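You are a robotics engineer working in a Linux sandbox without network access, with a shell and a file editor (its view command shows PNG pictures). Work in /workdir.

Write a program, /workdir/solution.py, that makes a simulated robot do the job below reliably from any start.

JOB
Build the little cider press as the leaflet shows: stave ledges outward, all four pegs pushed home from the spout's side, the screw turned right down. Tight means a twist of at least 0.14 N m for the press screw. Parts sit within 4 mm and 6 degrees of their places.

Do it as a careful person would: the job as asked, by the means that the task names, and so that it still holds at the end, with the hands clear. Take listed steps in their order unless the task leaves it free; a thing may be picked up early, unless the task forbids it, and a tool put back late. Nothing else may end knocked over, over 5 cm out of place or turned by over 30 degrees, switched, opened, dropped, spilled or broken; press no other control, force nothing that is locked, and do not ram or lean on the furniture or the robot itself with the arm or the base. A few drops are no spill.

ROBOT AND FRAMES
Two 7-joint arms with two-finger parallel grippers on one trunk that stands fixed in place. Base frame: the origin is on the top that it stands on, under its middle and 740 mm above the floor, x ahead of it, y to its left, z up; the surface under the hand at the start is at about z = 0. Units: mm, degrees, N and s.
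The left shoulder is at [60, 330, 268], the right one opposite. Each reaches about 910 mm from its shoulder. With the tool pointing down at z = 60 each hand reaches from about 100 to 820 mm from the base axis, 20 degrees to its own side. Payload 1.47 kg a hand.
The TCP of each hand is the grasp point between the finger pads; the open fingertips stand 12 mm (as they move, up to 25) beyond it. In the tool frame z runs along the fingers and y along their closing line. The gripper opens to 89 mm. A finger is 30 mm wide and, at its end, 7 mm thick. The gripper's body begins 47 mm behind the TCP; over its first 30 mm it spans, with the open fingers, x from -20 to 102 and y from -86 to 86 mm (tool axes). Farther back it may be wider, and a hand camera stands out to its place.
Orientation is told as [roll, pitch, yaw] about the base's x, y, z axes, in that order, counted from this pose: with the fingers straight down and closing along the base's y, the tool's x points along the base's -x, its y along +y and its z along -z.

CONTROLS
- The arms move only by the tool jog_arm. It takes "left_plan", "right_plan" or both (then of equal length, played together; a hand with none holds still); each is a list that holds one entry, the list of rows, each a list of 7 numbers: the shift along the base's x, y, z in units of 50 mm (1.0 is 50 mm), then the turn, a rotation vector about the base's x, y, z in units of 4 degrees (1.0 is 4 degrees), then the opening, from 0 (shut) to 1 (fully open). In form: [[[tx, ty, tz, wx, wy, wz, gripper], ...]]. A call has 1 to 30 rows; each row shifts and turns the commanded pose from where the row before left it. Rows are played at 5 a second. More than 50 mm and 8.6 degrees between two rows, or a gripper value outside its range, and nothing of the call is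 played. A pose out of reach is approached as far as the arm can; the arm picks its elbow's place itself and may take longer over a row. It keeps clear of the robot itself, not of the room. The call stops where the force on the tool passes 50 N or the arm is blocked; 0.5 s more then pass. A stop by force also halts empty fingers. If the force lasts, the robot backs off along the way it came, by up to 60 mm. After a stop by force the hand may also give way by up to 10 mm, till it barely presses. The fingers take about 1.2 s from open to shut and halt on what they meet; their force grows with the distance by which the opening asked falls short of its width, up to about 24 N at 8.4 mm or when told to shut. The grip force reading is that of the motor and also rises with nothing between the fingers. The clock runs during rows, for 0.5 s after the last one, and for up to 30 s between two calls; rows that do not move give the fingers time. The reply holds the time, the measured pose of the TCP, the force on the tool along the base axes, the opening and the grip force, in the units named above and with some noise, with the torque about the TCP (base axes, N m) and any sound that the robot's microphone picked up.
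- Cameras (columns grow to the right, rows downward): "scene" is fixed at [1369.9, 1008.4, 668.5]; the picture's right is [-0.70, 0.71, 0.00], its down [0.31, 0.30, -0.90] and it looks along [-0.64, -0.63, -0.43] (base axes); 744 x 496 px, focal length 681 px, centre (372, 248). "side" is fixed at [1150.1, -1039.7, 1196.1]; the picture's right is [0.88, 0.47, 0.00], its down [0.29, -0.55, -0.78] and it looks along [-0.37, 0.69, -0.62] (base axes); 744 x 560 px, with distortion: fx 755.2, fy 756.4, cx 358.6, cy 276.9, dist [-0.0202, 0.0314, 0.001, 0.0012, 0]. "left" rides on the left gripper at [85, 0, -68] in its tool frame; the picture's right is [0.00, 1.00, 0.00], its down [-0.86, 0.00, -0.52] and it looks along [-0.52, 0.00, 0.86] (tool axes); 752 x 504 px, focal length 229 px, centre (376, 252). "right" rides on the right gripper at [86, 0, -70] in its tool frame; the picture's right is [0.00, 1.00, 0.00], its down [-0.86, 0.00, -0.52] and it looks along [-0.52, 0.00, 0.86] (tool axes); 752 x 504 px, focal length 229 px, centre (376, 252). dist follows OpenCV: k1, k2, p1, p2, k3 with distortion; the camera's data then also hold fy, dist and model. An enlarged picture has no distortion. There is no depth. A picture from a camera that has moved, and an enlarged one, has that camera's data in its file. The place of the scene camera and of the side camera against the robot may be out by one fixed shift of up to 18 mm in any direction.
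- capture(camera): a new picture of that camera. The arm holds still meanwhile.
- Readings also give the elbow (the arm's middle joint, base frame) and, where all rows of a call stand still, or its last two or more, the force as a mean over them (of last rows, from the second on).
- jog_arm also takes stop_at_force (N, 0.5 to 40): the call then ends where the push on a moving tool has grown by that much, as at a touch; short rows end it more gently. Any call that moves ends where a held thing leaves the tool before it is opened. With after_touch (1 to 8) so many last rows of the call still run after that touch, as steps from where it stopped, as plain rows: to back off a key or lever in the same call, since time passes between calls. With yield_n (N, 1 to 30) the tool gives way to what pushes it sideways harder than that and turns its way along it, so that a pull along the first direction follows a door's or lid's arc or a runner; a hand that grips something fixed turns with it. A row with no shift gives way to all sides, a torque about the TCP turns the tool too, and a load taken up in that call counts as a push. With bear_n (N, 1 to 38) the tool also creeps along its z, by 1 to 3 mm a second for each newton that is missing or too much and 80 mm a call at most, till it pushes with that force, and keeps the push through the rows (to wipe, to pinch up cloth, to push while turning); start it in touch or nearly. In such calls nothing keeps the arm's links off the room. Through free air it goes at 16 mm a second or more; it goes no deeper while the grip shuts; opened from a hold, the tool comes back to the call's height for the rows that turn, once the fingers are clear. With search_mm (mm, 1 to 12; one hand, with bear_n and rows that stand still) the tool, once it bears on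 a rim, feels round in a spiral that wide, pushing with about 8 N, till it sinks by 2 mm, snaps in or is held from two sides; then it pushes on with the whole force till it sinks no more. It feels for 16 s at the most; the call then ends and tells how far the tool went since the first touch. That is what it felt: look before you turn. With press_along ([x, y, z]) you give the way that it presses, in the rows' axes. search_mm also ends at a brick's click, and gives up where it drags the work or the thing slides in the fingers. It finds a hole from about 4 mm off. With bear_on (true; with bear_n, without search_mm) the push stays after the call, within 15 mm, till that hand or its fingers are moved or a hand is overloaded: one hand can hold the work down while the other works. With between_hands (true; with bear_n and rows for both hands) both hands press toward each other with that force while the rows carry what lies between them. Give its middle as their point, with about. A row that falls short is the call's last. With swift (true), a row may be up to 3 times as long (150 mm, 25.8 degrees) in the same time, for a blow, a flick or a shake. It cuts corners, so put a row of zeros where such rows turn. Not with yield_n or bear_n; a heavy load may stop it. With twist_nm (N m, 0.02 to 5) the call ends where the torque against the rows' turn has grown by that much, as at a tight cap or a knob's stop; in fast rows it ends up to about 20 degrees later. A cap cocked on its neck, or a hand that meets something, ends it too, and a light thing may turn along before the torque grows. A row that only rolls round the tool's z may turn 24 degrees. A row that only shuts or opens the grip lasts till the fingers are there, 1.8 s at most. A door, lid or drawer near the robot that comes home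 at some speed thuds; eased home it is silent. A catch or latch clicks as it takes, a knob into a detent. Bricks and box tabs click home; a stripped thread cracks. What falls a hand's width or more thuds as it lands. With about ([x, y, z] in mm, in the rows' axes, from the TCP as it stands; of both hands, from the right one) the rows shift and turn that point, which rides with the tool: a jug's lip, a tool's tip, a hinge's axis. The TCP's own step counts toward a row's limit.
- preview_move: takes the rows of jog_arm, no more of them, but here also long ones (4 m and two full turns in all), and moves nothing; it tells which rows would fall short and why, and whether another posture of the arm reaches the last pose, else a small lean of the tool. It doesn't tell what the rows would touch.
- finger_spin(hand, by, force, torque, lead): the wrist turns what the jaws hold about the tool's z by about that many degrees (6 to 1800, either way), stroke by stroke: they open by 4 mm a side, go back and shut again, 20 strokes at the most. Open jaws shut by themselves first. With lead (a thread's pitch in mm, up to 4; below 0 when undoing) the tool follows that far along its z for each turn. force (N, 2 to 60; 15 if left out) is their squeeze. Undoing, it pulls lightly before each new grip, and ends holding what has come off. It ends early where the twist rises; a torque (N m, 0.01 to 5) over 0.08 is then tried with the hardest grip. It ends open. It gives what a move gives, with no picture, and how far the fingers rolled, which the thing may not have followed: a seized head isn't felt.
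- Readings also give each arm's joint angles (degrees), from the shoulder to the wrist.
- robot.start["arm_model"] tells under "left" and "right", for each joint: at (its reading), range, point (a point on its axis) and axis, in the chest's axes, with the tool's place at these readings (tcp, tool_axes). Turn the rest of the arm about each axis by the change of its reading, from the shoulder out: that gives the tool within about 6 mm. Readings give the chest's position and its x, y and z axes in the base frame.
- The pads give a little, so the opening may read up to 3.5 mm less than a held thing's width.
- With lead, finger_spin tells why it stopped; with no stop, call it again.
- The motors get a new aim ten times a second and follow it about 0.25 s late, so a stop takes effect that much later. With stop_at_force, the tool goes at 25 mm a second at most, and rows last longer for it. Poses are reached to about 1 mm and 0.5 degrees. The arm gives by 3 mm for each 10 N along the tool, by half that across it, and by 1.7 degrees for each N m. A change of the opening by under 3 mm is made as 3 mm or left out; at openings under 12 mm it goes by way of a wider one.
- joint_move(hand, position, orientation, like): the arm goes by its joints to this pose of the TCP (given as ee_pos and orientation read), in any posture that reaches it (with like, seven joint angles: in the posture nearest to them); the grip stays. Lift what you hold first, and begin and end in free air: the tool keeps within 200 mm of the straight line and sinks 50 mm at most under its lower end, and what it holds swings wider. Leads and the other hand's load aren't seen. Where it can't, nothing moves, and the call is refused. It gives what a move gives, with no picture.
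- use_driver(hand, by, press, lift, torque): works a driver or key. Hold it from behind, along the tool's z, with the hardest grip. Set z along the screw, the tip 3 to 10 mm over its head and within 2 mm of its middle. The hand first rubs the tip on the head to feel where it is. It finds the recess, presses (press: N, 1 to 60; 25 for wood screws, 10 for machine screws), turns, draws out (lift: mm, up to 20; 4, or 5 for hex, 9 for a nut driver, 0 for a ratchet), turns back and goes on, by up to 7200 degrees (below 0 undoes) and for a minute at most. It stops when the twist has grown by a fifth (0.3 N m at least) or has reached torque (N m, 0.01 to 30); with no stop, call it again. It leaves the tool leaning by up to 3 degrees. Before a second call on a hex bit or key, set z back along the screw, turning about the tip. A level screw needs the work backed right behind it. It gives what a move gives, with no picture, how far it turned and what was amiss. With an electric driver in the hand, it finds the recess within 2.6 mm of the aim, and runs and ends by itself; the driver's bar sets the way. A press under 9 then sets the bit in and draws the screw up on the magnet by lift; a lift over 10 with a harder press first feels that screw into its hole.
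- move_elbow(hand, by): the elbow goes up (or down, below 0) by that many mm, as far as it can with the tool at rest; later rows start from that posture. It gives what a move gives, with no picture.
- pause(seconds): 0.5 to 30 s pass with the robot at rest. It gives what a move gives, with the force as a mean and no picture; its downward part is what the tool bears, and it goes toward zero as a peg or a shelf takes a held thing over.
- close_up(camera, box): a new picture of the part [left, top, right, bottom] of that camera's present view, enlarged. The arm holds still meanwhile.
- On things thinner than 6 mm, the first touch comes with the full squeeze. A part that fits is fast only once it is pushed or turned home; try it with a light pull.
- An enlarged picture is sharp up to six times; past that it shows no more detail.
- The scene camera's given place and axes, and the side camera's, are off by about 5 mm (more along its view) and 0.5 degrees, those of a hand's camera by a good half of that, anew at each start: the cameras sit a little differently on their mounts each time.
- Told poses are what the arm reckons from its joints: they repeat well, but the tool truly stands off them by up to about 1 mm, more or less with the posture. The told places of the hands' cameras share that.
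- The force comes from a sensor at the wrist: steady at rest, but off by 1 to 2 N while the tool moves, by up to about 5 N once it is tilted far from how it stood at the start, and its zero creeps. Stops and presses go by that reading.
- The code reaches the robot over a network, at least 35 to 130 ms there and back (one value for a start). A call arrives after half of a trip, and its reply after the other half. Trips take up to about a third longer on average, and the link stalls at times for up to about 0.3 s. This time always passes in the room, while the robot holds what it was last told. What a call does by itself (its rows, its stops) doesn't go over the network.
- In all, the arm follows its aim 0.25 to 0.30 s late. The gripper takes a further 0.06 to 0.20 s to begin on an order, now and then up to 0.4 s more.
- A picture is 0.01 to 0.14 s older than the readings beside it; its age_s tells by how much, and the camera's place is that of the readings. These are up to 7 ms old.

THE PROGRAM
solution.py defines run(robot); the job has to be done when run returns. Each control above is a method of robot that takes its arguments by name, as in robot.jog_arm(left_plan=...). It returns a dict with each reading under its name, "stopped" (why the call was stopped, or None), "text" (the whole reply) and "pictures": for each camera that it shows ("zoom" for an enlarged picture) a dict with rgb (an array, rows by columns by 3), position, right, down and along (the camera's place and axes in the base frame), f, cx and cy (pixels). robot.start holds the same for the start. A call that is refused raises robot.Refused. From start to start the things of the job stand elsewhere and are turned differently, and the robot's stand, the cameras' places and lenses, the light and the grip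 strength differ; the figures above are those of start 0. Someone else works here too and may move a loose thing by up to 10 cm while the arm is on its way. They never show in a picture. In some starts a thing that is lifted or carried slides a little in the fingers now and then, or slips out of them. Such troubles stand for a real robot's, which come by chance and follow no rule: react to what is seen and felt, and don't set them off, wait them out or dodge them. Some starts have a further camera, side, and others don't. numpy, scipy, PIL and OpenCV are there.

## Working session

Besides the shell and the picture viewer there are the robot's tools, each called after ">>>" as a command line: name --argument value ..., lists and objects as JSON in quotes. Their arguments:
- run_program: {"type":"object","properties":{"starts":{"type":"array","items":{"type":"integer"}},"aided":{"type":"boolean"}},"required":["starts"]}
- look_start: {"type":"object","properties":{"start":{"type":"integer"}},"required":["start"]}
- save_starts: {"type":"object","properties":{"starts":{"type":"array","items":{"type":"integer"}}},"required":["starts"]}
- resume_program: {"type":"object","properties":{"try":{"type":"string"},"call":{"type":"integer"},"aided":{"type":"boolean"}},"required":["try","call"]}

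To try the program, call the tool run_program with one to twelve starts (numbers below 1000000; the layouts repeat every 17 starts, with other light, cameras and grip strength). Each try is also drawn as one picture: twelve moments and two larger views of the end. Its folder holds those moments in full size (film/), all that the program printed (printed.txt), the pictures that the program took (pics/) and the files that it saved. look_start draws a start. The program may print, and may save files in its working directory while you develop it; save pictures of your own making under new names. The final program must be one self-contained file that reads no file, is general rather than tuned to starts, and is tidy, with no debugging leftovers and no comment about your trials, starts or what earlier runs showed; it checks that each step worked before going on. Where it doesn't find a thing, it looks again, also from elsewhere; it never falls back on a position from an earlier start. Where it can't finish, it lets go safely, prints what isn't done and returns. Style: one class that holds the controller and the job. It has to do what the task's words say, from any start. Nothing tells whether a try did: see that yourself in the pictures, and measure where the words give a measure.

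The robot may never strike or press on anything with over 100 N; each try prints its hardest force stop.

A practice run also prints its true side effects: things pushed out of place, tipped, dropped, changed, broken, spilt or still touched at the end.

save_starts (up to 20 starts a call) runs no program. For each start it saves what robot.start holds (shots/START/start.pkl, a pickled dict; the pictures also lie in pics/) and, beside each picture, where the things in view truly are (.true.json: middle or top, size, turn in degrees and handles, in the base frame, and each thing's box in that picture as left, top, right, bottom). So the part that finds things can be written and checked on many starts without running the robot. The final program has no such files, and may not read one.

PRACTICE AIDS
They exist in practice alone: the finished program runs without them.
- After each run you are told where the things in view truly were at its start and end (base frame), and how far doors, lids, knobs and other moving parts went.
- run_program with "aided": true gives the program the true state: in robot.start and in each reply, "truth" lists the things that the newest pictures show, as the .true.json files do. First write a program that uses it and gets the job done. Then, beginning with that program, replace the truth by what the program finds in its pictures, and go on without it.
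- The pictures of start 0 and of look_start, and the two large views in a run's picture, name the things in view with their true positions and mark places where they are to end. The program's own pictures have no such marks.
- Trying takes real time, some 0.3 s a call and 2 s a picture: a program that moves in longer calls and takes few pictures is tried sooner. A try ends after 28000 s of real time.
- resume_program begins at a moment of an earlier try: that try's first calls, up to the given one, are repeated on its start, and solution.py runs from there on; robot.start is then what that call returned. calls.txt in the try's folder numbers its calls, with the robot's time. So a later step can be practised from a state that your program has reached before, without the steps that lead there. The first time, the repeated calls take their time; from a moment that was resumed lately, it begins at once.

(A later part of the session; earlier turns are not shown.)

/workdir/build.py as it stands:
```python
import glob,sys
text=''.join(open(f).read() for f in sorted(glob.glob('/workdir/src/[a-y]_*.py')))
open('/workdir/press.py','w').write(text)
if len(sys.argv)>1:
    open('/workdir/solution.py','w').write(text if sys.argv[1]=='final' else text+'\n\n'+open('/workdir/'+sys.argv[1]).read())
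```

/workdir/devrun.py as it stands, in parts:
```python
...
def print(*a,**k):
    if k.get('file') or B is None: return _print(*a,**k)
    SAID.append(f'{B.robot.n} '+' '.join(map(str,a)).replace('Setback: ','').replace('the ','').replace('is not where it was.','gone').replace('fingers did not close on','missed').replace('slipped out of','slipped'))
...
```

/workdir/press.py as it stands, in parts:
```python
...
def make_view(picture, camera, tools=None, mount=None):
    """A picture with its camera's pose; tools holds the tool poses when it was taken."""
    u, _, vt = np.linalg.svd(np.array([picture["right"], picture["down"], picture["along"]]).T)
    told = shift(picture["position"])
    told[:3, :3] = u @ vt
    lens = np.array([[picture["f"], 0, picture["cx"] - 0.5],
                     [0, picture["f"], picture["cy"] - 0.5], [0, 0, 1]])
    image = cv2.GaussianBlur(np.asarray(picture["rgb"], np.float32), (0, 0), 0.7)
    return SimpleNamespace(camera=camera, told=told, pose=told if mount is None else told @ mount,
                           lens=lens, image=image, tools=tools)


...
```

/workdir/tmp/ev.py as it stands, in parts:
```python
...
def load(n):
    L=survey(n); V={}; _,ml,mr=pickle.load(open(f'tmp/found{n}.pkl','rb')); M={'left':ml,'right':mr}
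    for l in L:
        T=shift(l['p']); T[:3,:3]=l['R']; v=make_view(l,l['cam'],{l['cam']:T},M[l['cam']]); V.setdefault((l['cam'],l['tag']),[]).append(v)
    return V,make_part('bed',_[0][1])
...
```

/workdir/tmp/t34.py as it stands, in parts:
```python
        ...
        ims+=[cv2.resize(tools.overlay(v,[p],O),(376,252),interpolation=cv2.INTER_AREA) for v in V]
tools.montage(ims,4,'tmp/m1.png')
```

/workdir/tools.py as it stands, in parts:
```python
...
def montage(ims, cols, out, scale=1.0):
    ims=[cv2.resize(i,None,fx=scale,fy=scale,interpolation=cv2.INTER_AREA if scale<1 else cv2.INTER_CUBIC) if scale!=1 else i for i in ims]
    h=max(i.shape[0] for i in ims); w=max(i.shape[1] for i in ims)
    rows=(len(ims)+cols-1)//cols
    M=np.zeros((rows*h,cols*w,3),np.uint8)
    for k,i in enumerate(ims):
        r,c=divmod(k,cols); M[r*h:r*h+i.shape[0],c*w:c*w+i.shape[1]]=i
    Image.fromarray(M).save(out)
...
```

>>> run_program --starts '[170,171,173,174,176,178,180,182,184,186]'

```text
start 170: the program ran to its end; ended at 1448 s after 855 calls; force stops 0; side effects: none; picture: runs/039_start170/film.png
truly, at the start (base frame, mm): press bed middle [486.0, 190.0, 36.0], turned 101.0 degrees; basket stave middle [603.0, -235.0, 58.0], turned -2.0 degrees; basket stave middle [606.0, -185.0, 58.0], turned -2.0 degrees; basket stave middle [608.0, -135.0, 58.0], turned -2.0 degrees; basket stave middle [610.0, -85.0, 58.0], turned -2.0 degrees; basket stave middle [612.0, -35.0, 58.0], turned -2.0 degrees; basket stave middle [531.0, -232.0, 58.0], turned -2.0 degrees; basket stave middle [534.0, -182.0, 58.0], turned -2.0 degrees; basket stave middle [536.0, -132.0, 58.0], turned -2.0 degrees; basket stave middle [538.0, -82.0, 58.0],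 turned -2.0 degrees; basket stave middle [540.0, -32.0, 58.0], turned -2.0 degrees; iron hoop middle [425.0, -182.0, 18.0], turned 88.0 degrees; pressing plate middle [447.0, 497.0, 62.0], turned -97.0 degrees; oak upright middle [292.0, 432.0, 101.0], turned 50.0 degrees; oak upright middle [327.0, 529.0, 101.0], turned 159.0 degrees; dark peg middle [666.0, 362.0, 6.0], turned -127.0 degrees
truly, at the end (base frame, mm): press bed middle [486.0, 190.0, 36.0], turned 101.0 degrees; basket stave middle [423.0, 194.0, 102.0], turned 173.0 degrees; basket stave middle [452.0, 141.0, 102.0], turned -115.0 degrees; basket stave middle [484.0, 137.0, 102.0], turned -80.0 degrees; basket stave middle [437.0, 224.0, 102.0], turned 137.0 degrees; basket stave middle [526.0, 182.0, 102.0], turned -7.0 degrees; basket stave middle [429.0, 164.0, 102.0], turned -151.0 degrees; basket stave middle [512.0, 153.0, 102.0], turned -43.0 degrees; basket stave middle [520.0, 213.0, 102.0], turned 29.0 degrees; basket stave middle [465.0, 239.0, 102.0], turned 101.0 degrees; basket stave middle [496.0, 235.0, 102.0], turned 65.0 degrees; iron hoop middle [475.0, 188.0, 142.0], turned -79.0 degrees; pressing plate middle [474.0, 188.0, 120.0], turned -30.0 degrees; oak upright middle [453.0, 304.0, 123.0], turned 100.0 degrees; oak upright middle [496.0, 72.0, 123.0], turned -80.0 degrees; dark peg middle [460.0, 306.0, 210.0], turned 95.0 degrees
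Setback: the stave did not go into its place.
Setback: the bed is not where it was.
The press is built.

start 171: the program ran to its end; ended at 1390 s after 786 calls; force stops 0; side effects: none; picture: runs/039_start171/film.png
truly, at the start (base frame, mm): press bed middle [448.0, 190.0, 36.0], turned 81.0 degrees; basket stave middle [619.0, -222.0, 58.0], turned 3.0 degrees; basket stave middle [617.0, -172.0, 58.0], turned 3.0 degrees; basket stave middle [614.0, -122.0, 58.0], turned 3.0 degrees; basket stave middle [611.0, -72.0, 58.0], turned 3.0 degrees; basket stave middle [609.0, -22.0, 58.0], turned 3.0 degrees; basket stave middle [547.0, -226.0, 58.0], turned 3.0 degrees; basket stave middle [545.0, -176.0, 58.0], turned 3.0 degrees; basket stave middle [542.0, -126.0, 58.0], turned 3.0 degrees; basket stave middle [539.0, -76.0, 58.0], turned 3.0 degrees; basket stave middle [537.0, -26.0, 58.0], turned 3.0 degrees; iron hoop middle [423.0, -203.0, 18.0], turned -94.0 degrees; pressing plate middle [452.0, 464.0, 62.0], turned -112.0 degrees; oak upright middle [300.0, 421.0, 101.0], turned 73.0 degrees; oak upright middle [297.0, 515.0, 101.0], turned 150.0 degrees; dark peg middle [584.0, 395.0, 22.0], turned 90.0 degrees
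truly, at the end (base frame, mm): press bed middle [448.0, 190.0, 36.0], turned 81.0 degrees; basket stave middle [390.0, 216.0, 102.0], turned 153.0 degrees; basket stave middle [400.0, 155.0, 102.0], turned -135.0 degrees; basket stave middle [385.0, 184.0, 102.0], turned -171.0 degrees; basket stave middle [482.0, 168.0, 102.0], turned -27.0 degrees; basket stave middle [473.0, 229.0, 102.0], turned 45.0 degrees; basket stave middle [459.0, 146.0, 102.0], turned -63.0 degrees; basket stave middle [428.0, 141.0, 102.0], turned -99.0 degrees; basket stave middle [412.0, 238.0, 102.0], turned 117.0 degrees; basket stave middle [487.0, 200.0, 102.0], turned 9.0 degrees; basket stave middle [444.0, 243.0, 102.0], turned 81.0 degrees; iron hoop middle [435.0, 192.0, 142.0], turned -99.0 degrees; pressing plate middle [436.0, 192.0, 120.0], turned -153.0 degrees; oak upright middle [455.0, 309.0, 123.0], turned 81.0 degrees; oak upright middle [418.0, 76.0, 123.0], turned 81.0 degrees; dark peg middle [462.0, 308.0, 210.0], turned 81.0 degrees
The press is built.

start 173: the program ran to its end; ended at 1481 s after 856 calls; force stops 0; side effects: none; picture: runs/039_start173/film.png
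truly, at the start (base frame, mm): press bed middle [493.0, 204.0, 36.0], turned 173.0 degrees; basket stave middle [626.0, -187.0, 58.0], turned 7.0 degrees; basket stave middle [620.0, -137.0, 58.0], turned 7.0 degrees; basket stave middle [614.0, -87.0, 58.0], turned 7.0 degrees; basket stave middle [608.0, -38.0, 58.0], turned 7.0 degrees; basket stave middle [602.0, 12.0, 58.0], turned 7.0 degrees; basket stave middle [555.0, -195.0, 58.0], turned 7.0 degrees; basket stave middle [548.0, -146.0, 58.0], turned 7.0 degrees; basket stave middle [542.0, -96.0, 58.0], turned 7.0 degrees; basket stave middle [536.0, -47.0, 58.0], turned 7.0 degrees; basket stave middle [530.0, 3.0, 58.0], turned 7.0 degrees; iron hoop middle [442.0, -164.0, 18.0], turned 97.0 degrees; pressing plate middle [474.0, 428.0, 62.0], turned 77.0 degrees; oak upright middle [387.0, 408.0, 112.0], turned 93.0 degrees; oak upright middle [285.0, 444.0, 101.0], turned -134.0 degrees; dark peg middle [631.0, 382.0, 15.0], turned -24.0 degrees
truly, at the end (base frame, mm): press bed middle [493.0, 204.0, 36.0], turned 173.0 degrees; basket stave middle [440.0, 199.0, 102.0], turned 173.0 degrees; basket stave middle [470.0, 146.0, 102.0], turned -115.0 degrees; basket stave middle [501.0, 142.0, 102.0], turned -79.0 degrees; basket stave middle [513.0, 240.0, 102.0], turned 65.0 degrees; basket stave middle [537.0, 218.0, 102.0], turned 29.0 degrees; basket stave middle [446.0, 167.0, 102.0], turned -151.0 degrees; basket stave middle [543.0, 186.0, 102.0], turned -7.0 degrees; basket stave middle [529.0, 157.0, 102.0], turned -43.0 degrees; basket stave middle [482.0, 243.0, 102.0], turned 101.0 degrees; basket stave middle [454.0, 229.0, 102.0], turned 137.0 degrees; iron hoop middle [491.0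, 194.0, 142.0], turned 173.0 degrees; pressing plate middle [491.0, 192.0, 120.0], turned 153.0 degrees; oak upright middle [609.0, 178.0, 123.0], turned 173.0 degrees; oak upright middle [374.0, 208.0, 123.0], turned 173.0 degrees; dark peg middle [375.0, 215.0, 210.0], turned -7.0 degrees
Setback: the hoop slipped out of the left hand.
The press is built.

start 174: the program ran to its end; ended at 1502 s after 857 calls; force stops 0; side effects: none; picture: runs/039_start174/film.png
truly, at the start (base frame, mm): press bed middle [463.0, 197.0, 36.0], turned 85.0 degrees; basket stave middle [615.0, -243.0, 58.0], turned -4.0 degrees; basket stave middle [619.0, -193.0, 58.0], turned -4.0 degrees; basket stave middle [623.0, -143.0, 58.0], turned -4.0 degrees; basket stave middle [627.0, -93.0, 58.0], turned -4.0 degrees; basket stave middle [631.0, -43.0, 58.0], turned -4.0 degrees; basket stave middle [543.0, -237.0, 58.0], turned -4.0 degrees; basket stave middle [547.0, -187.0, 58.0], turned -4.0 degrees; basket stave middle [551.0, -138.0, 58.0], turned -4.0 degrees; basket stave middle [555.0, -88.0, 58.0], turned -4.0 degrees; basket stave middle [559.0, -38.0, 58.0], turned -4.0 degrees; iron hoop middle [426.0, -205.0, 18.0], turned 67.0 degrees; pressing plate middle [469.0, 455.0, 62.0], turned 81.0 degrees; oak upright middle [313.0, 339.0, 101.0], turned 95.0 degrees; oak upright middle [454.0, 524.0, 44.0], turned -53.0 degrees; dark peg middle [678.0, 414.0, 6.0], turned 168.0 degrees
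truly, at the end (base frame, mm): press bed middle [463.0, 197.0, 36.0], turned 85.0 degrees; basket stave middle [404.0, 218.0, 102.0], turned 157.0 degrees; basket stave middle [417.0, 158.0, 102.0], turned -131.0 degrees; basket stave middle [401.0, 186.0, 102.0], turned -167.0 degrees; basket stave middle [499.0, 178.0, 102.0], turned -23.0 degrees; basket stave middle [486.0, 237.0, 102.0], turned 49.0 degrees; basket stave middle [478.0, 153.0, 102.0], turned -59.0 degrees; basket stave middle [447.0, 146.0, 102.0], turned -95.0 degrees; basket stave middle [502.0, 210.0, 102.0], turned 13.0 degrees; basket stave middle [456.0, 250.0, 102.0], turned 85.0 degrees; basket stave middle [425.0, 243.0, 102.0], turned 121.0 degrees; iron hoop middle [451.0, 198.0, 142.0], turned -95.0 degrees; pressing plate middle [451.0, 199.0, 120.0], turned -110.0 degrees; oak upright middle [441.0, 81.0, 123.0], turned 85.0 degrees; oak upright middle [462.0, 316.0, 123.0], turned -95.0 degrees; dark peg middle [469.0, 315.0, 210.0], turned -95.0 degrees
Setback: the stave slipped out of the right hand.
Setback: the fingers did not close on the peg.
Setback: the screw slipped out of the left hand.
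The press is built.

start 176: the program ran to its end; ended at 1376 s after 783 calls; force stops 0; side effects: none; picture: runs/039_start176/film.png
truly, at the start (base frame, mm): press bed middle [475.0, 188.0, 36.0], turned 90.0 degrees; basket stave middle [615.0, -228.0, 58.0], turned 5.0 degrees; basket stave middle [611.0, -178.0, 58.0], turned 5.0 degrees; basket stave middle [607.0, -128.0, 58.0], turned 5.0 degrees; basket stave middle [603.0, -78.0, 58.0], turned 5.0 degrees; basket stave middle [599.0, -28.0, 58.0], turned 5.0 degrees; basket stave middle [543.0, -234.0, 58.0], turned 5.0 degrees; basket stave middle [539.0, -184.0, 58.0], turned 5.0 degrees; basket stave middle [535.0, -134.0, 58.0], turned 5.0 degrees; basket stave middle [531.0, -84.0, 58.0], turned 5.0 degrees; basket stave middle [527.0, -34.0, 58.0], turned 5.0 degrees; iron hoop middle [432.0, -197.0, 18.0], turned 95.0 degrees; pressing plate middle [482.0, 456.0, 62.0], turned 88.0 degrees; oak upright middle [415.0, 367.0, 24.0], turned -77.0 degrees; oak upright middle [289.0, 389.0, 101.0], turned 138.0 degrees; dark peg middle [579.0, 393.0, 22.0], turned 88.0 degrees
truly, at the end (base frame, mm): press bed middle [475.0, 188.0, 36.0], turned 90.0 degrees; basket stave middle [414.0, 204.0, 102.0], turned 162.0 degrees; basket stave middle [433.0, 146.0, 102.0], turned -126.0 degrees; basket stave middle [414.0, 172.0, 102.0], turned -162.0 degrees; basket stave middle [512.0, 172.0, 102.0], turned -18.0 degrees; basket stave middle [493.0, 229.0, 102.0], turned 54.0 degrees; basket stave middle [494.0, 146.0, 102.0], turned -54.0 degrees; basket stave middle [464.0, 136.0, 102.0], turned -90.0 degrees; basket stave middle [433.0, 229.0, 102.0], turned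 126.0 degrees; basket stave middle [512.0, 204.0, 102.0], turned 18.0 degrees; basket stave middle [463.0, 239.0, 102.0], turned 90.0 degrees; iron hoop middle [463.0, 187.0, 142.0], turned -90.0 degrees; pressing plate middle [464.0, 187.0, 120.0], turned 131.0 degrees; oak upright middle [464.0, 70.0, 123.0], turned 90.0 degrees; oak upright middle [463.0, 306.0, 123.0], turned 90.0 degrees; dark peg middle [470.0, 306.0, 210.0], turned 90.0 degrees
Setback: there is no free way for the right arm.
The press is built.

start 178: the program ran to its end; ended at 1362 s after 791 calls; force stops 0; side effects: none; picture: runs/039_start178/film.png
truly, at the start (base frame, mm): press bed middle [487.0, 198.0, 36.0], turned 89.0 degrees; basket stave middle [611.0, -234.0, 58.0], turned -1.0 degrees; basket stave middle [612.0, -184.0, 58.0], turned -1.0 degrees; basket stave middle [613.0, -134.0, 58.0], turned -1.0 degrees; basket stave middle [614.0, -84.0, 58.0], turned -1.0 degrees; basket stave middle [614.0, -34.0, 58.0], turned -1.0 degrees; basket stave middle [539.0, -233.0, 58.0], turned -1.0 degrees; basket stave middle [540.0, -183.0, 58.0], turned -1.0 degrees; basket stave middle [541.0, -133.0, 58.0], turned -1.0 degrees; basket stave middle [542.0, -83.0, 58.0], turned -1.0 degrees; basket stave middle [542.0, -33.0, 58.0], turned -1.0 degrees; iron hoop middle [432.0, -187.0, 18.0], turned 89.0 degrees; pressing plate middle [485.0, 455.0, 62.0], turned 90.0 degrees; oak upright middle [328.0, 560.0, 101.0], turned 134.0 degrees; oak upright middle [439.0, 563.0, 25.0], turned -113.0 degrees; dark peg middle [584.0, 395.0, 22.0], turned 90.0 degrees
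truly, at the end (base frame, mm): press bed middle [486.0, 198.0, 36.0], turned 89.0 degrees; basket stave middle [426.0, 215.0, 102.0], turned 161.0 degrees; basket stave middle [444.0, 157.0, 102.0], turned -127.0 degrees; basket stave middle [474.0, 147.0, 102.0], turned -90.0 degrees; basket stave middle [524.0, 214.0, 102.0], turned 17.0 degrees; basket stave middle [524.0, 182.0, 102.0], turned -19.0 degrees; basket stave middle [426.0, 183.0, 102.0], turned -163.0 degrees; basket stave middle [505.0, 157.0, 102.0], turned -55.0 degrees; basket stave middle [475.0, 250.0, 102.0], turned 89.0 degrees; basket stave middle [506.0, 240.0, 102.0], turned 53.0 degrees; basket stave middle [445.0, 240.0, 102.0], turned 125.0 degrees; iron hoop middle [475.0, 198.0, 142.0], turned -91.0 degrees; pressing plate middle [476.0, 198.0, 120.0], turned 105.0 degrees; oak upright middle [473.0, 80.0, 123.0], turned 89.0 degrees; oak upright middle [476.0, 316.0, 123.0], turned 89.0 degrees; dark peg middle [484.0, 316.0, 210.0], turned 89.0 degrees
The press is built.

start 180: the program ran to its end; ended at 1498 s after 863 calls; force stops 0; side effects: none; picture: runs/039_start180/film.png
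truly, at the start (base frame, mm): press bed middle [487.0, 182.0, 36.0], turned 90.0 degrees; basket stave middle [602.0, -242.0, 58.0], turned -6.0 degrees; basket stave middle [607.0, -192.0, 58.0], turned -6.0 degrees; basket stave middle [612.0, -143.0, 58.0], turned -6.0 degrees; basket stave middle [618.0, -93.0, 58.0], turned -6.0 degrees; basket stave middle [623.0, -43.0, 58.0], turned -6.0 degrees; basket stave middle [530.0, -235.0, 58.0], turned -6.0 degrees; basket stave middle [536.0, -185.0, 58.0], turned -6.0 degrees; basket stave middle [541.0, -135.0, 58.0], turned -6.0 degrees; basket stave middle [546.0, -85.0, 58.0], turned -6.0 degrees; basket stave middle [551.0, -36.0, 58.0], turned -6.0 degrees; iron hoop middle [428.0, -179.0, 18.0], turned 84.0 degrees; pressing plate middle [485.0, 455.0, 62.0], turned 90.0 degrees; oak upright middle [320.0, 440.0, 101.0], turned -152.0 degrees; oak upright middle [314.0, 570.0, 101.0], turned 144.0 degrees; dark peg middle [661.0, 379.0, 13.0], turned -119.0 degrees
truly, at the end (base frame, mm): press bed middle [487.0, 182.0, 36.0], turned 90.0 degrees; basket stave middle [426.0, 197.0, 102.0], turned 162.0 degrees; basket stave middle [446.0, 139.0, 102.0], turned -126.0 degrees; basket stave middle [427.0, 165.0, 102.0], turned -162.0 degrees; basket stave middle [445.0, 223.0, 102.0], turned 126.0 degrees; basket stave middle [524.0, 198.0, 102.0], turned 18.0 degrees; basket stave middle [507.0, 140.0, 102.0], turned -54.0 degrees; basket stave middle [476.0, 130.0, 102.0], turned -90.0 degrees; basket stave middle [525.0, 166.0, 102.0], turned -18.0 degrees; basket stave middle [506.0, 224.0, 102.0], turned 54.0 degrees; basket stave middle [475.0, 234.0, 102.0], turned 90.0 degrees; iron hoop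 middle [475.0, 182.0, 142.0], turned 90.0 degrees; pressing plate middle [476.0, 182.0, 120.0], turned 131.0 degrees; oak upright middle [475.0, 300.0, 123.0], turned -90.0 degrees; oak upright middle [476.0, 64.0, 123.0], turned 90.0 degrees; dark peg middle [484.0, 65.0, 210.0], turned 91.0 degrees
Setback: the fingers did not close on the peg.
Setback: the fingers did not close on the peg.
Setback: the peg is not where it was.
Setback: the peg slipped out of the left hand.
The press is built.

start 182: the program ran to its end; ended at 1488 s after 817 calls; force stops 0; side effects: none; picture: runs/039_start182/film.png
truly, at the start (base frame, mm): press bed middle [470.0, 194.0, 36.0], turned 90.0 degrees; basket stave middle [602.0, -247.0, 58.0], turned -3.0 degrees; basket stave middle [605.0, -197.0, 58.0], turned -3.0 degrees; basket stave middle [608.0, -147.0, 58.0], turned -3.0 degrees; basket stave middle [611.0, -97.0, 58.0], turned -3.0 degrees; basket stave middle [614.0, -48.0, 58.0], turned -3.0 degrees; basket stave middle [530.0, -243.0, 58.0], turned -3.0 degrees; basket stave middle [533.0, -193.0, 58.0], turned -3.0 degrees; basket stave middle [536.0, -143.0, 58.0], turned -3.0 degrees; basket stave middle [539.0, -93.0, 58.0], turned -3.0 degrees; basket stave middle [542.0, -43.0, 58.0], turned -3.0 degrees; iron hoop middle [425.0, -192.0, 18.0], turned 87.0 degrees; pressing plate middle [491.0, 485.0, 62.0], turned 88.0 degrees; oak upright middle [489.0, 539.0, 37.0], turned 120.0 degrees; oak upright middle [330.0, 462.0, 101.0], turned 39.0 degrees; dark peg middle [678.0, 447.0, 11.0], turned -88.0 degrees
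truly, at the end (base frame, mm): press bed middle [470.0, 194.0, 36.0], turned 90.0 degrees; basket stave middle [409.0, 210.0, 102.0], turned 162.0 degrees; basket stave middle [428.0, 152.0, 102.0], turned -126.0 degrees; basket stave middle [410.0, 177.0, 102.0], turned -161.0 degrees; basket stave middle [428.0, 235.0, 102.0], turned 126.0 degrees; basket stave middle [508.0, 178.0, 102.0], turned -18.0 degrees; basket stave middle [490.0, 152.0, 102.0], turned -54.0 degrees; basket stave middle [459.0, 142.0, 102.0], turned -90.0 degrees; basket stave middle [508.0, 210.0, 102.0], turned 18.0 degrees; basket stave middle [489.0, 236.0, 102.0], turned 53.0 degrees; basket stave middle [458.0, 246.0, 102.0], turned 90.0 degrees; iron hoop middle [458.0, 194.0, 142.0], turned 90.0 degrees; pressing plate middle [459.0, 193.0, 120.0], turned 18.0 degrees; oak upright middle [458.0, 312.0, 123.0], turned 90.0 degrees; oak upright middle [459.0, 76.0, 123.0], turned -90.0 degrees; dark peg middle [467.0, 76.0, 210.0], turned 91.0 degrees
Setback: the upright cannot be gripped.
Setback: the upright cannot be gripped.
The press is built.

start 184: the program ran to its end; ended at 1495 s after 852 calls; force stops 0; side effects: none; picture: runs/039_start184/film.png
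truly, at the start (base frame, mm): press bed middle [494.0, 176.0, 36.0], turned 88.0 degrees; basket stave middle [609.0, -236.0, 58.0], turned -1.0 degrees; basket stave middle [610.0, -186.0, 58.0], turned -1.0 degrees; basket stave middle [611.0, -136.0, 58.0], turned -1.0 degrees; basket stave middle [612.0, -86.0, 58.0], turned -1.0 degrees; basket stave middle [613.0, -36.0, 58.0], turned -1.0 degrees; basket stave middle [537.0, -235.0, 58.0], turned -1.0 degrees; basket stave middle [538.0, -185.0, 58.0], turned -1.0 degrees; basket stave middle [539.0, -135.0, 58.0], turned -1.0 degrees; basket stave middle [540.0, -85.0, 58.0], turned -1.0 degrees; basket stave middle [541.0, -35.0, 58.0], turned -1.0 degrees; iron hoop middle [430.0, -188.0, 18.0], turned 89.0 degrees; pressing plate middle [474.0, 481.0, 62.0], turned -154.0 degrees; oak upright middle [285.0, 372.0, 101.0], turned -14.0 degrees; oak upright middle [472.0, 405.0, 28.0], turned 94.0 degrees; dark peg middle [583.0, 395.0, 22.0], turned 90.0 degrees
truly, at the end (base frame, mm): press bed middle [494.0, 176.0, 36.0], turned 88.0 degrees; basket stave middle [434.0, 195.0, 102.0], turned 159.0 degrees; basket stave middle [451.0, 136.0, 102.0], turned -128.0 degrees; basket stave middle [433.0, 163.0, 102.0], turned -164.0 degrees; basket stave middle [533.0, 191.0, 102.0], turned 16.0 degrees; basket stave middle [532.0, 158.0, 102.0], turned -20.0 degrees; basket stave middle [512.0, 134.0, 102.0], turned -56.0 degrees; basket stave middle [481.0, 125.0, 102.0], turned -93.0 degrees; basket stave middle [485.0, 228.0, 102.0], turned 88.0 degrees; basket stave middle [515.0, 217.0, 102.0], turned 52.0 degrees; basket stave middle [454.0, 219.0, 102.0], turned 124.0 degrees; iron hoop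 middle [482.0, 176.0, 142.0], turned 88.0 degrees; pressing plate middle [484.0, 176.0, 120.0], turned -45.0 degrees; oak upright middle [488.0, 294.0, 123.0], turned 87.0 degrees; oak upright middle [478.0, 59.0, 123.0], turned -93.0 degrees; dark peg middle [495.0, 293.0, 210.0], turned 87.0 degrees
The press is built.

start 186: the program ran to its end; ended at 1391 s after 789 calls; force stops 0; side effects: none; picture: runs/039_start186/film.png
truly, at the start (base frame, mm): press bed middle [493.0, 216.0, 36.0], turned 2.0 degrees; basket stave middle [615.0, -231.0, 58.0], turned 1.0 degrees; basket stave middle [614.0, -181.0, 58.0], turned 1.0 degrees; basket stave middle [614.0, -131.0, 58.0], turned 1.0 degrees; basket stave middle [613.0, -81.0, 58.0], turned 1.0 degrees; basket stave middle [613.0, -31.0, 58.0], turned 1.0 degrees; basket stave middle [543.0, -232.0, 58.0], turned 1.0 degrees; basket stave middle [542.0, -182.0, 58.0], turned 1.0 degrees; basket stave middle [542.0, -132.0, 58.0], turned 1.0 degrees; basket stave middle [541.0, -82.0, 58.0], turned 1.0 degrees; basket stave middle [541.0, -32.0, 58.0], turned 1.0 degrees; iron hoop middle [434.0, -188.0, 18.0], turned 91.0 degrees; pressing plate middle [447.0, 461.0, 62.0], turned 108.0 degrees; oak upright middle [429.0, 350.0, 101.0], turned 82.0 degrees; oak upright middle [321.0, 382.0, 101.0], turned -62.0 degrees; dark peg middle [648.0, 355.0, 6.0], turned -105.0 degrees
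truly, at the end (base frame, mm): press bed middle [493.0, 216.0, 36.0], turned 2.0 degrees; basket stave middle [452.0, 195.0, 102.0], turned -141.0 degrees; basket stave middle [479.0, 177.0, 102.0], turned -105.0 degrees; basket stave middle [545.0, 229.0, 102.0], turned 2.0 degrees; basket stave middle [511.0, 178.0, 102.0], turned -70.0 degrees; basket stave middle [533.0, 259.0, 102.0], turned 38.0 degrees; basket stave middle [441.0, 225.0, 102.0], turned -178.0 degrees; basket stave middle [475.0, 276.0, 102.0], turned 111.0 degrees; basket stave middle [537.0, 198.0, 102.0], turned -34.0 degrees; basket stave middle [507.0, 277.0, 102.0], turned 74.0 degrees; basket stave middle [450.0, 256.0, 102.0], turned 146.0 degrees; iron hoop middle [493.0, 226.0, 142.0], turned -178.0 degrees; pressing plate middle [494.0, 227.0, 120.0], turned -50.0 degrees; oak upright middle [611.0, 232.0, 123.0], turned 2.0 degrees; oak upright middle [375.0, 222.0, 123.0], turned -178.0 degrees; dark peg middle [376.0, 214.0, 210.0], turned -177.0 degrees
The press is built.
```

```bash
cd /workdir && ls runs/039_start170 runs/039_start170/film && ./p -c "
from PIL import Image
print(Image.open('runs/039_start170/film.png').size)" && ls runs/039_start170/pics | tail -6 && tail -5 runs/039_start170/calls.txt | cut -c1-300
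```

```text
runs/039_start170:
calls.txt
film
film.png
pics
printed.txt
solution.py

runs/039_start170/film:
00_0s.png
01_37s.png
02_94s.png
03_167s.png
04_236s.png
05_324s.png
06_516s.png
07_716s.png
08_887s.png
09_1042s.png
10_1286s.png
11_1448s.png
(1280, 1000)
887_zoom.json
887_zoom.png
896_zoom.json
896_zoom.png
912_zoom.json
912_zoom.png
851 1441.9 s jog_arm
852 1443.7 s jog_arm
853 1443.7 s close_up
854 1447.3 s joint_move
855 1448.4 s jog_arm
```

View /workdir/runs/039_start170/film.png

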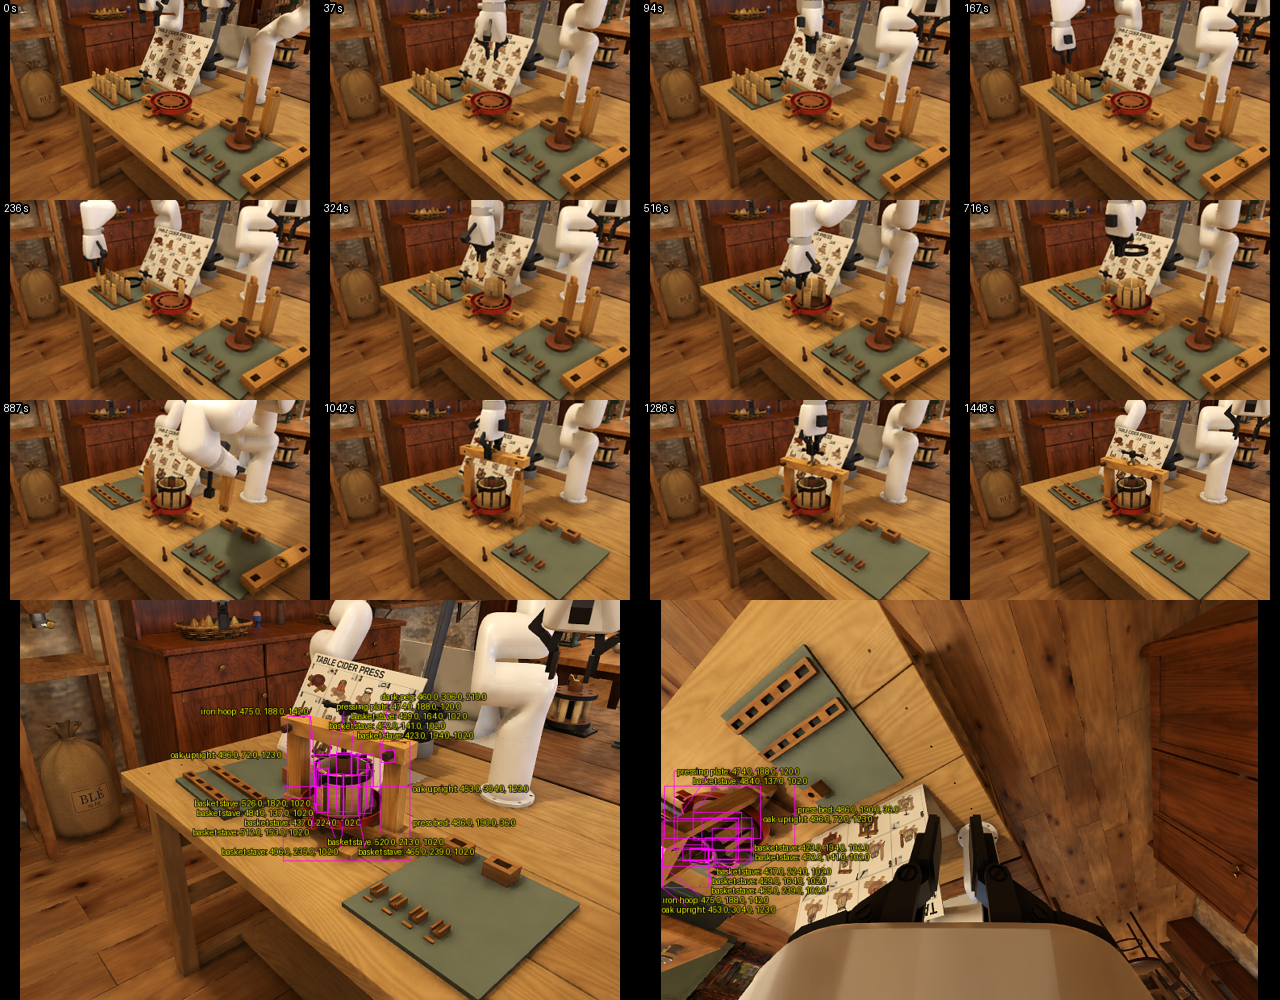

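```bash
cd /workdir && cat > tmp/endv.py <<'EOF'
import glob,sys,json,numpy as np,cv2,tools
from PIL import Image
ims=[]
for d in sorted(glob.glob(f'runs/{sys.argv[1]}_start*')):
    im=np.array(Image.open(sorted(glob.glob(d+'/film/*.png'))[-1]).convert('RGB'))
    c=json.load(open(glob.glob(d+'/pics/000_scene.json')[0]))
    R=np.array([c['right'],c['down'],c['along']]); s=im.shape[1]/(2*c['cx'])
    q=R@(np.array([470,195,140])-c['position']); u=(q[:2]/q[2]*c['f']+[c['cx'],c['cy']])*s; r=int(200*c['f']/q[2]*s)
    cr=np.pad(im,((300,300),(300,300),(0,0)))[int(u[1])+300-r:int(u[1])+300+r,int(u[0])+300-r:int(u[0])+300+r]
    cr=cv2.resize(cr,(360,360),interpolation=cv2.INTER_CUBIC); cr=(255*(cr/255.)**.8).astype(np.uint8); cv2.putText(cr,d[-3:],(3,18),0,.6,(255,255,255),2); ims.append(cr)
tools.montage(ims,5,'tmp/m1.png')
EOF
./p tmp/endv.py 039
```

```text
(no output)
```

View /workdir/tmp/m1.png

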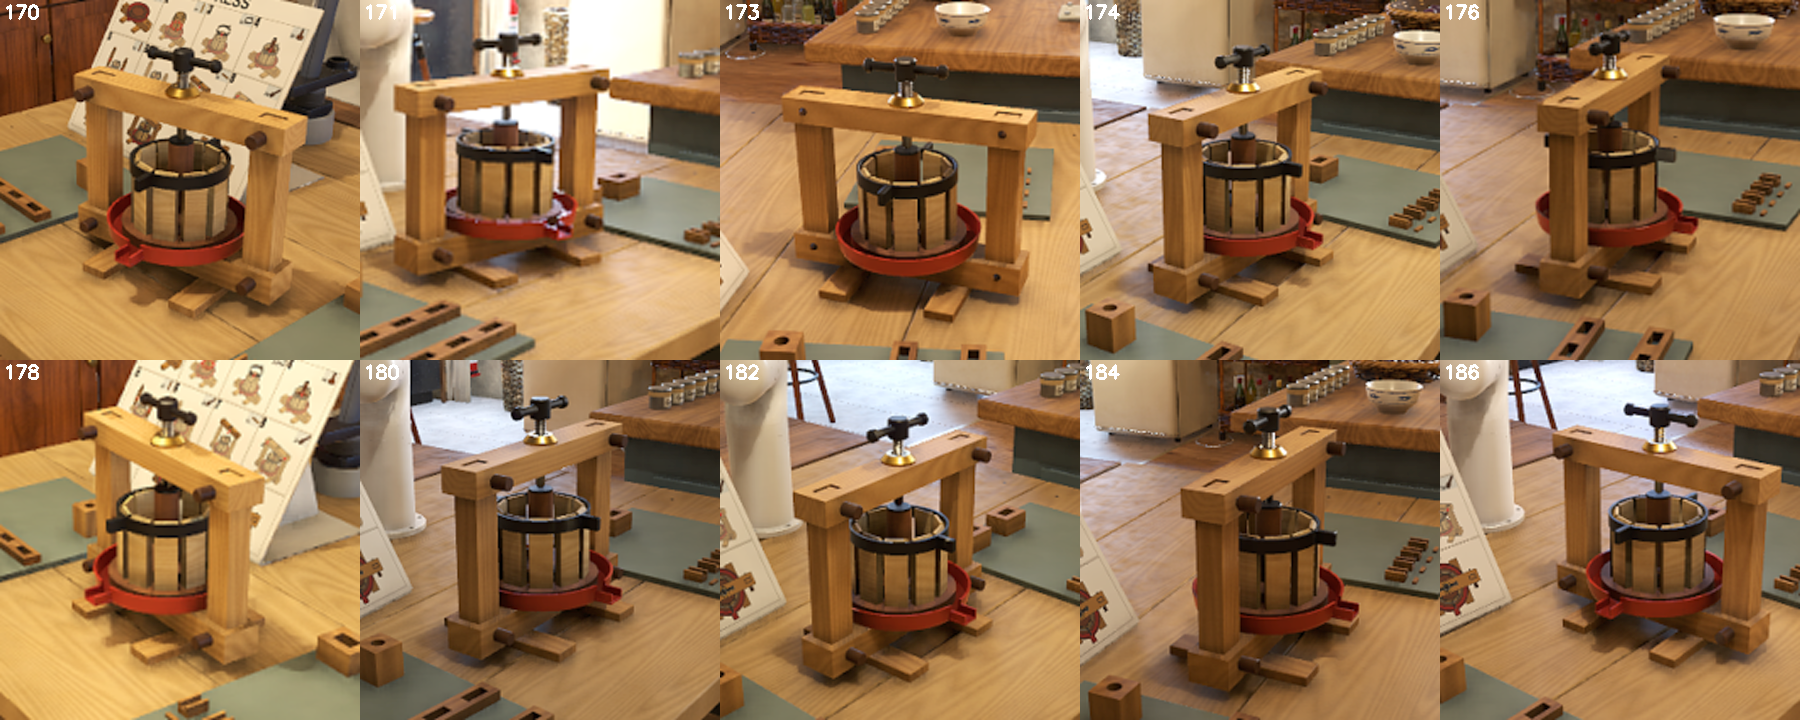

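```bash
cd /workdir && cp solution.py tmp/solution_039.py && cp -r src tmp/src_039
./p build.py dev.py && grep -c "" solution.py
```

```text
2076
```

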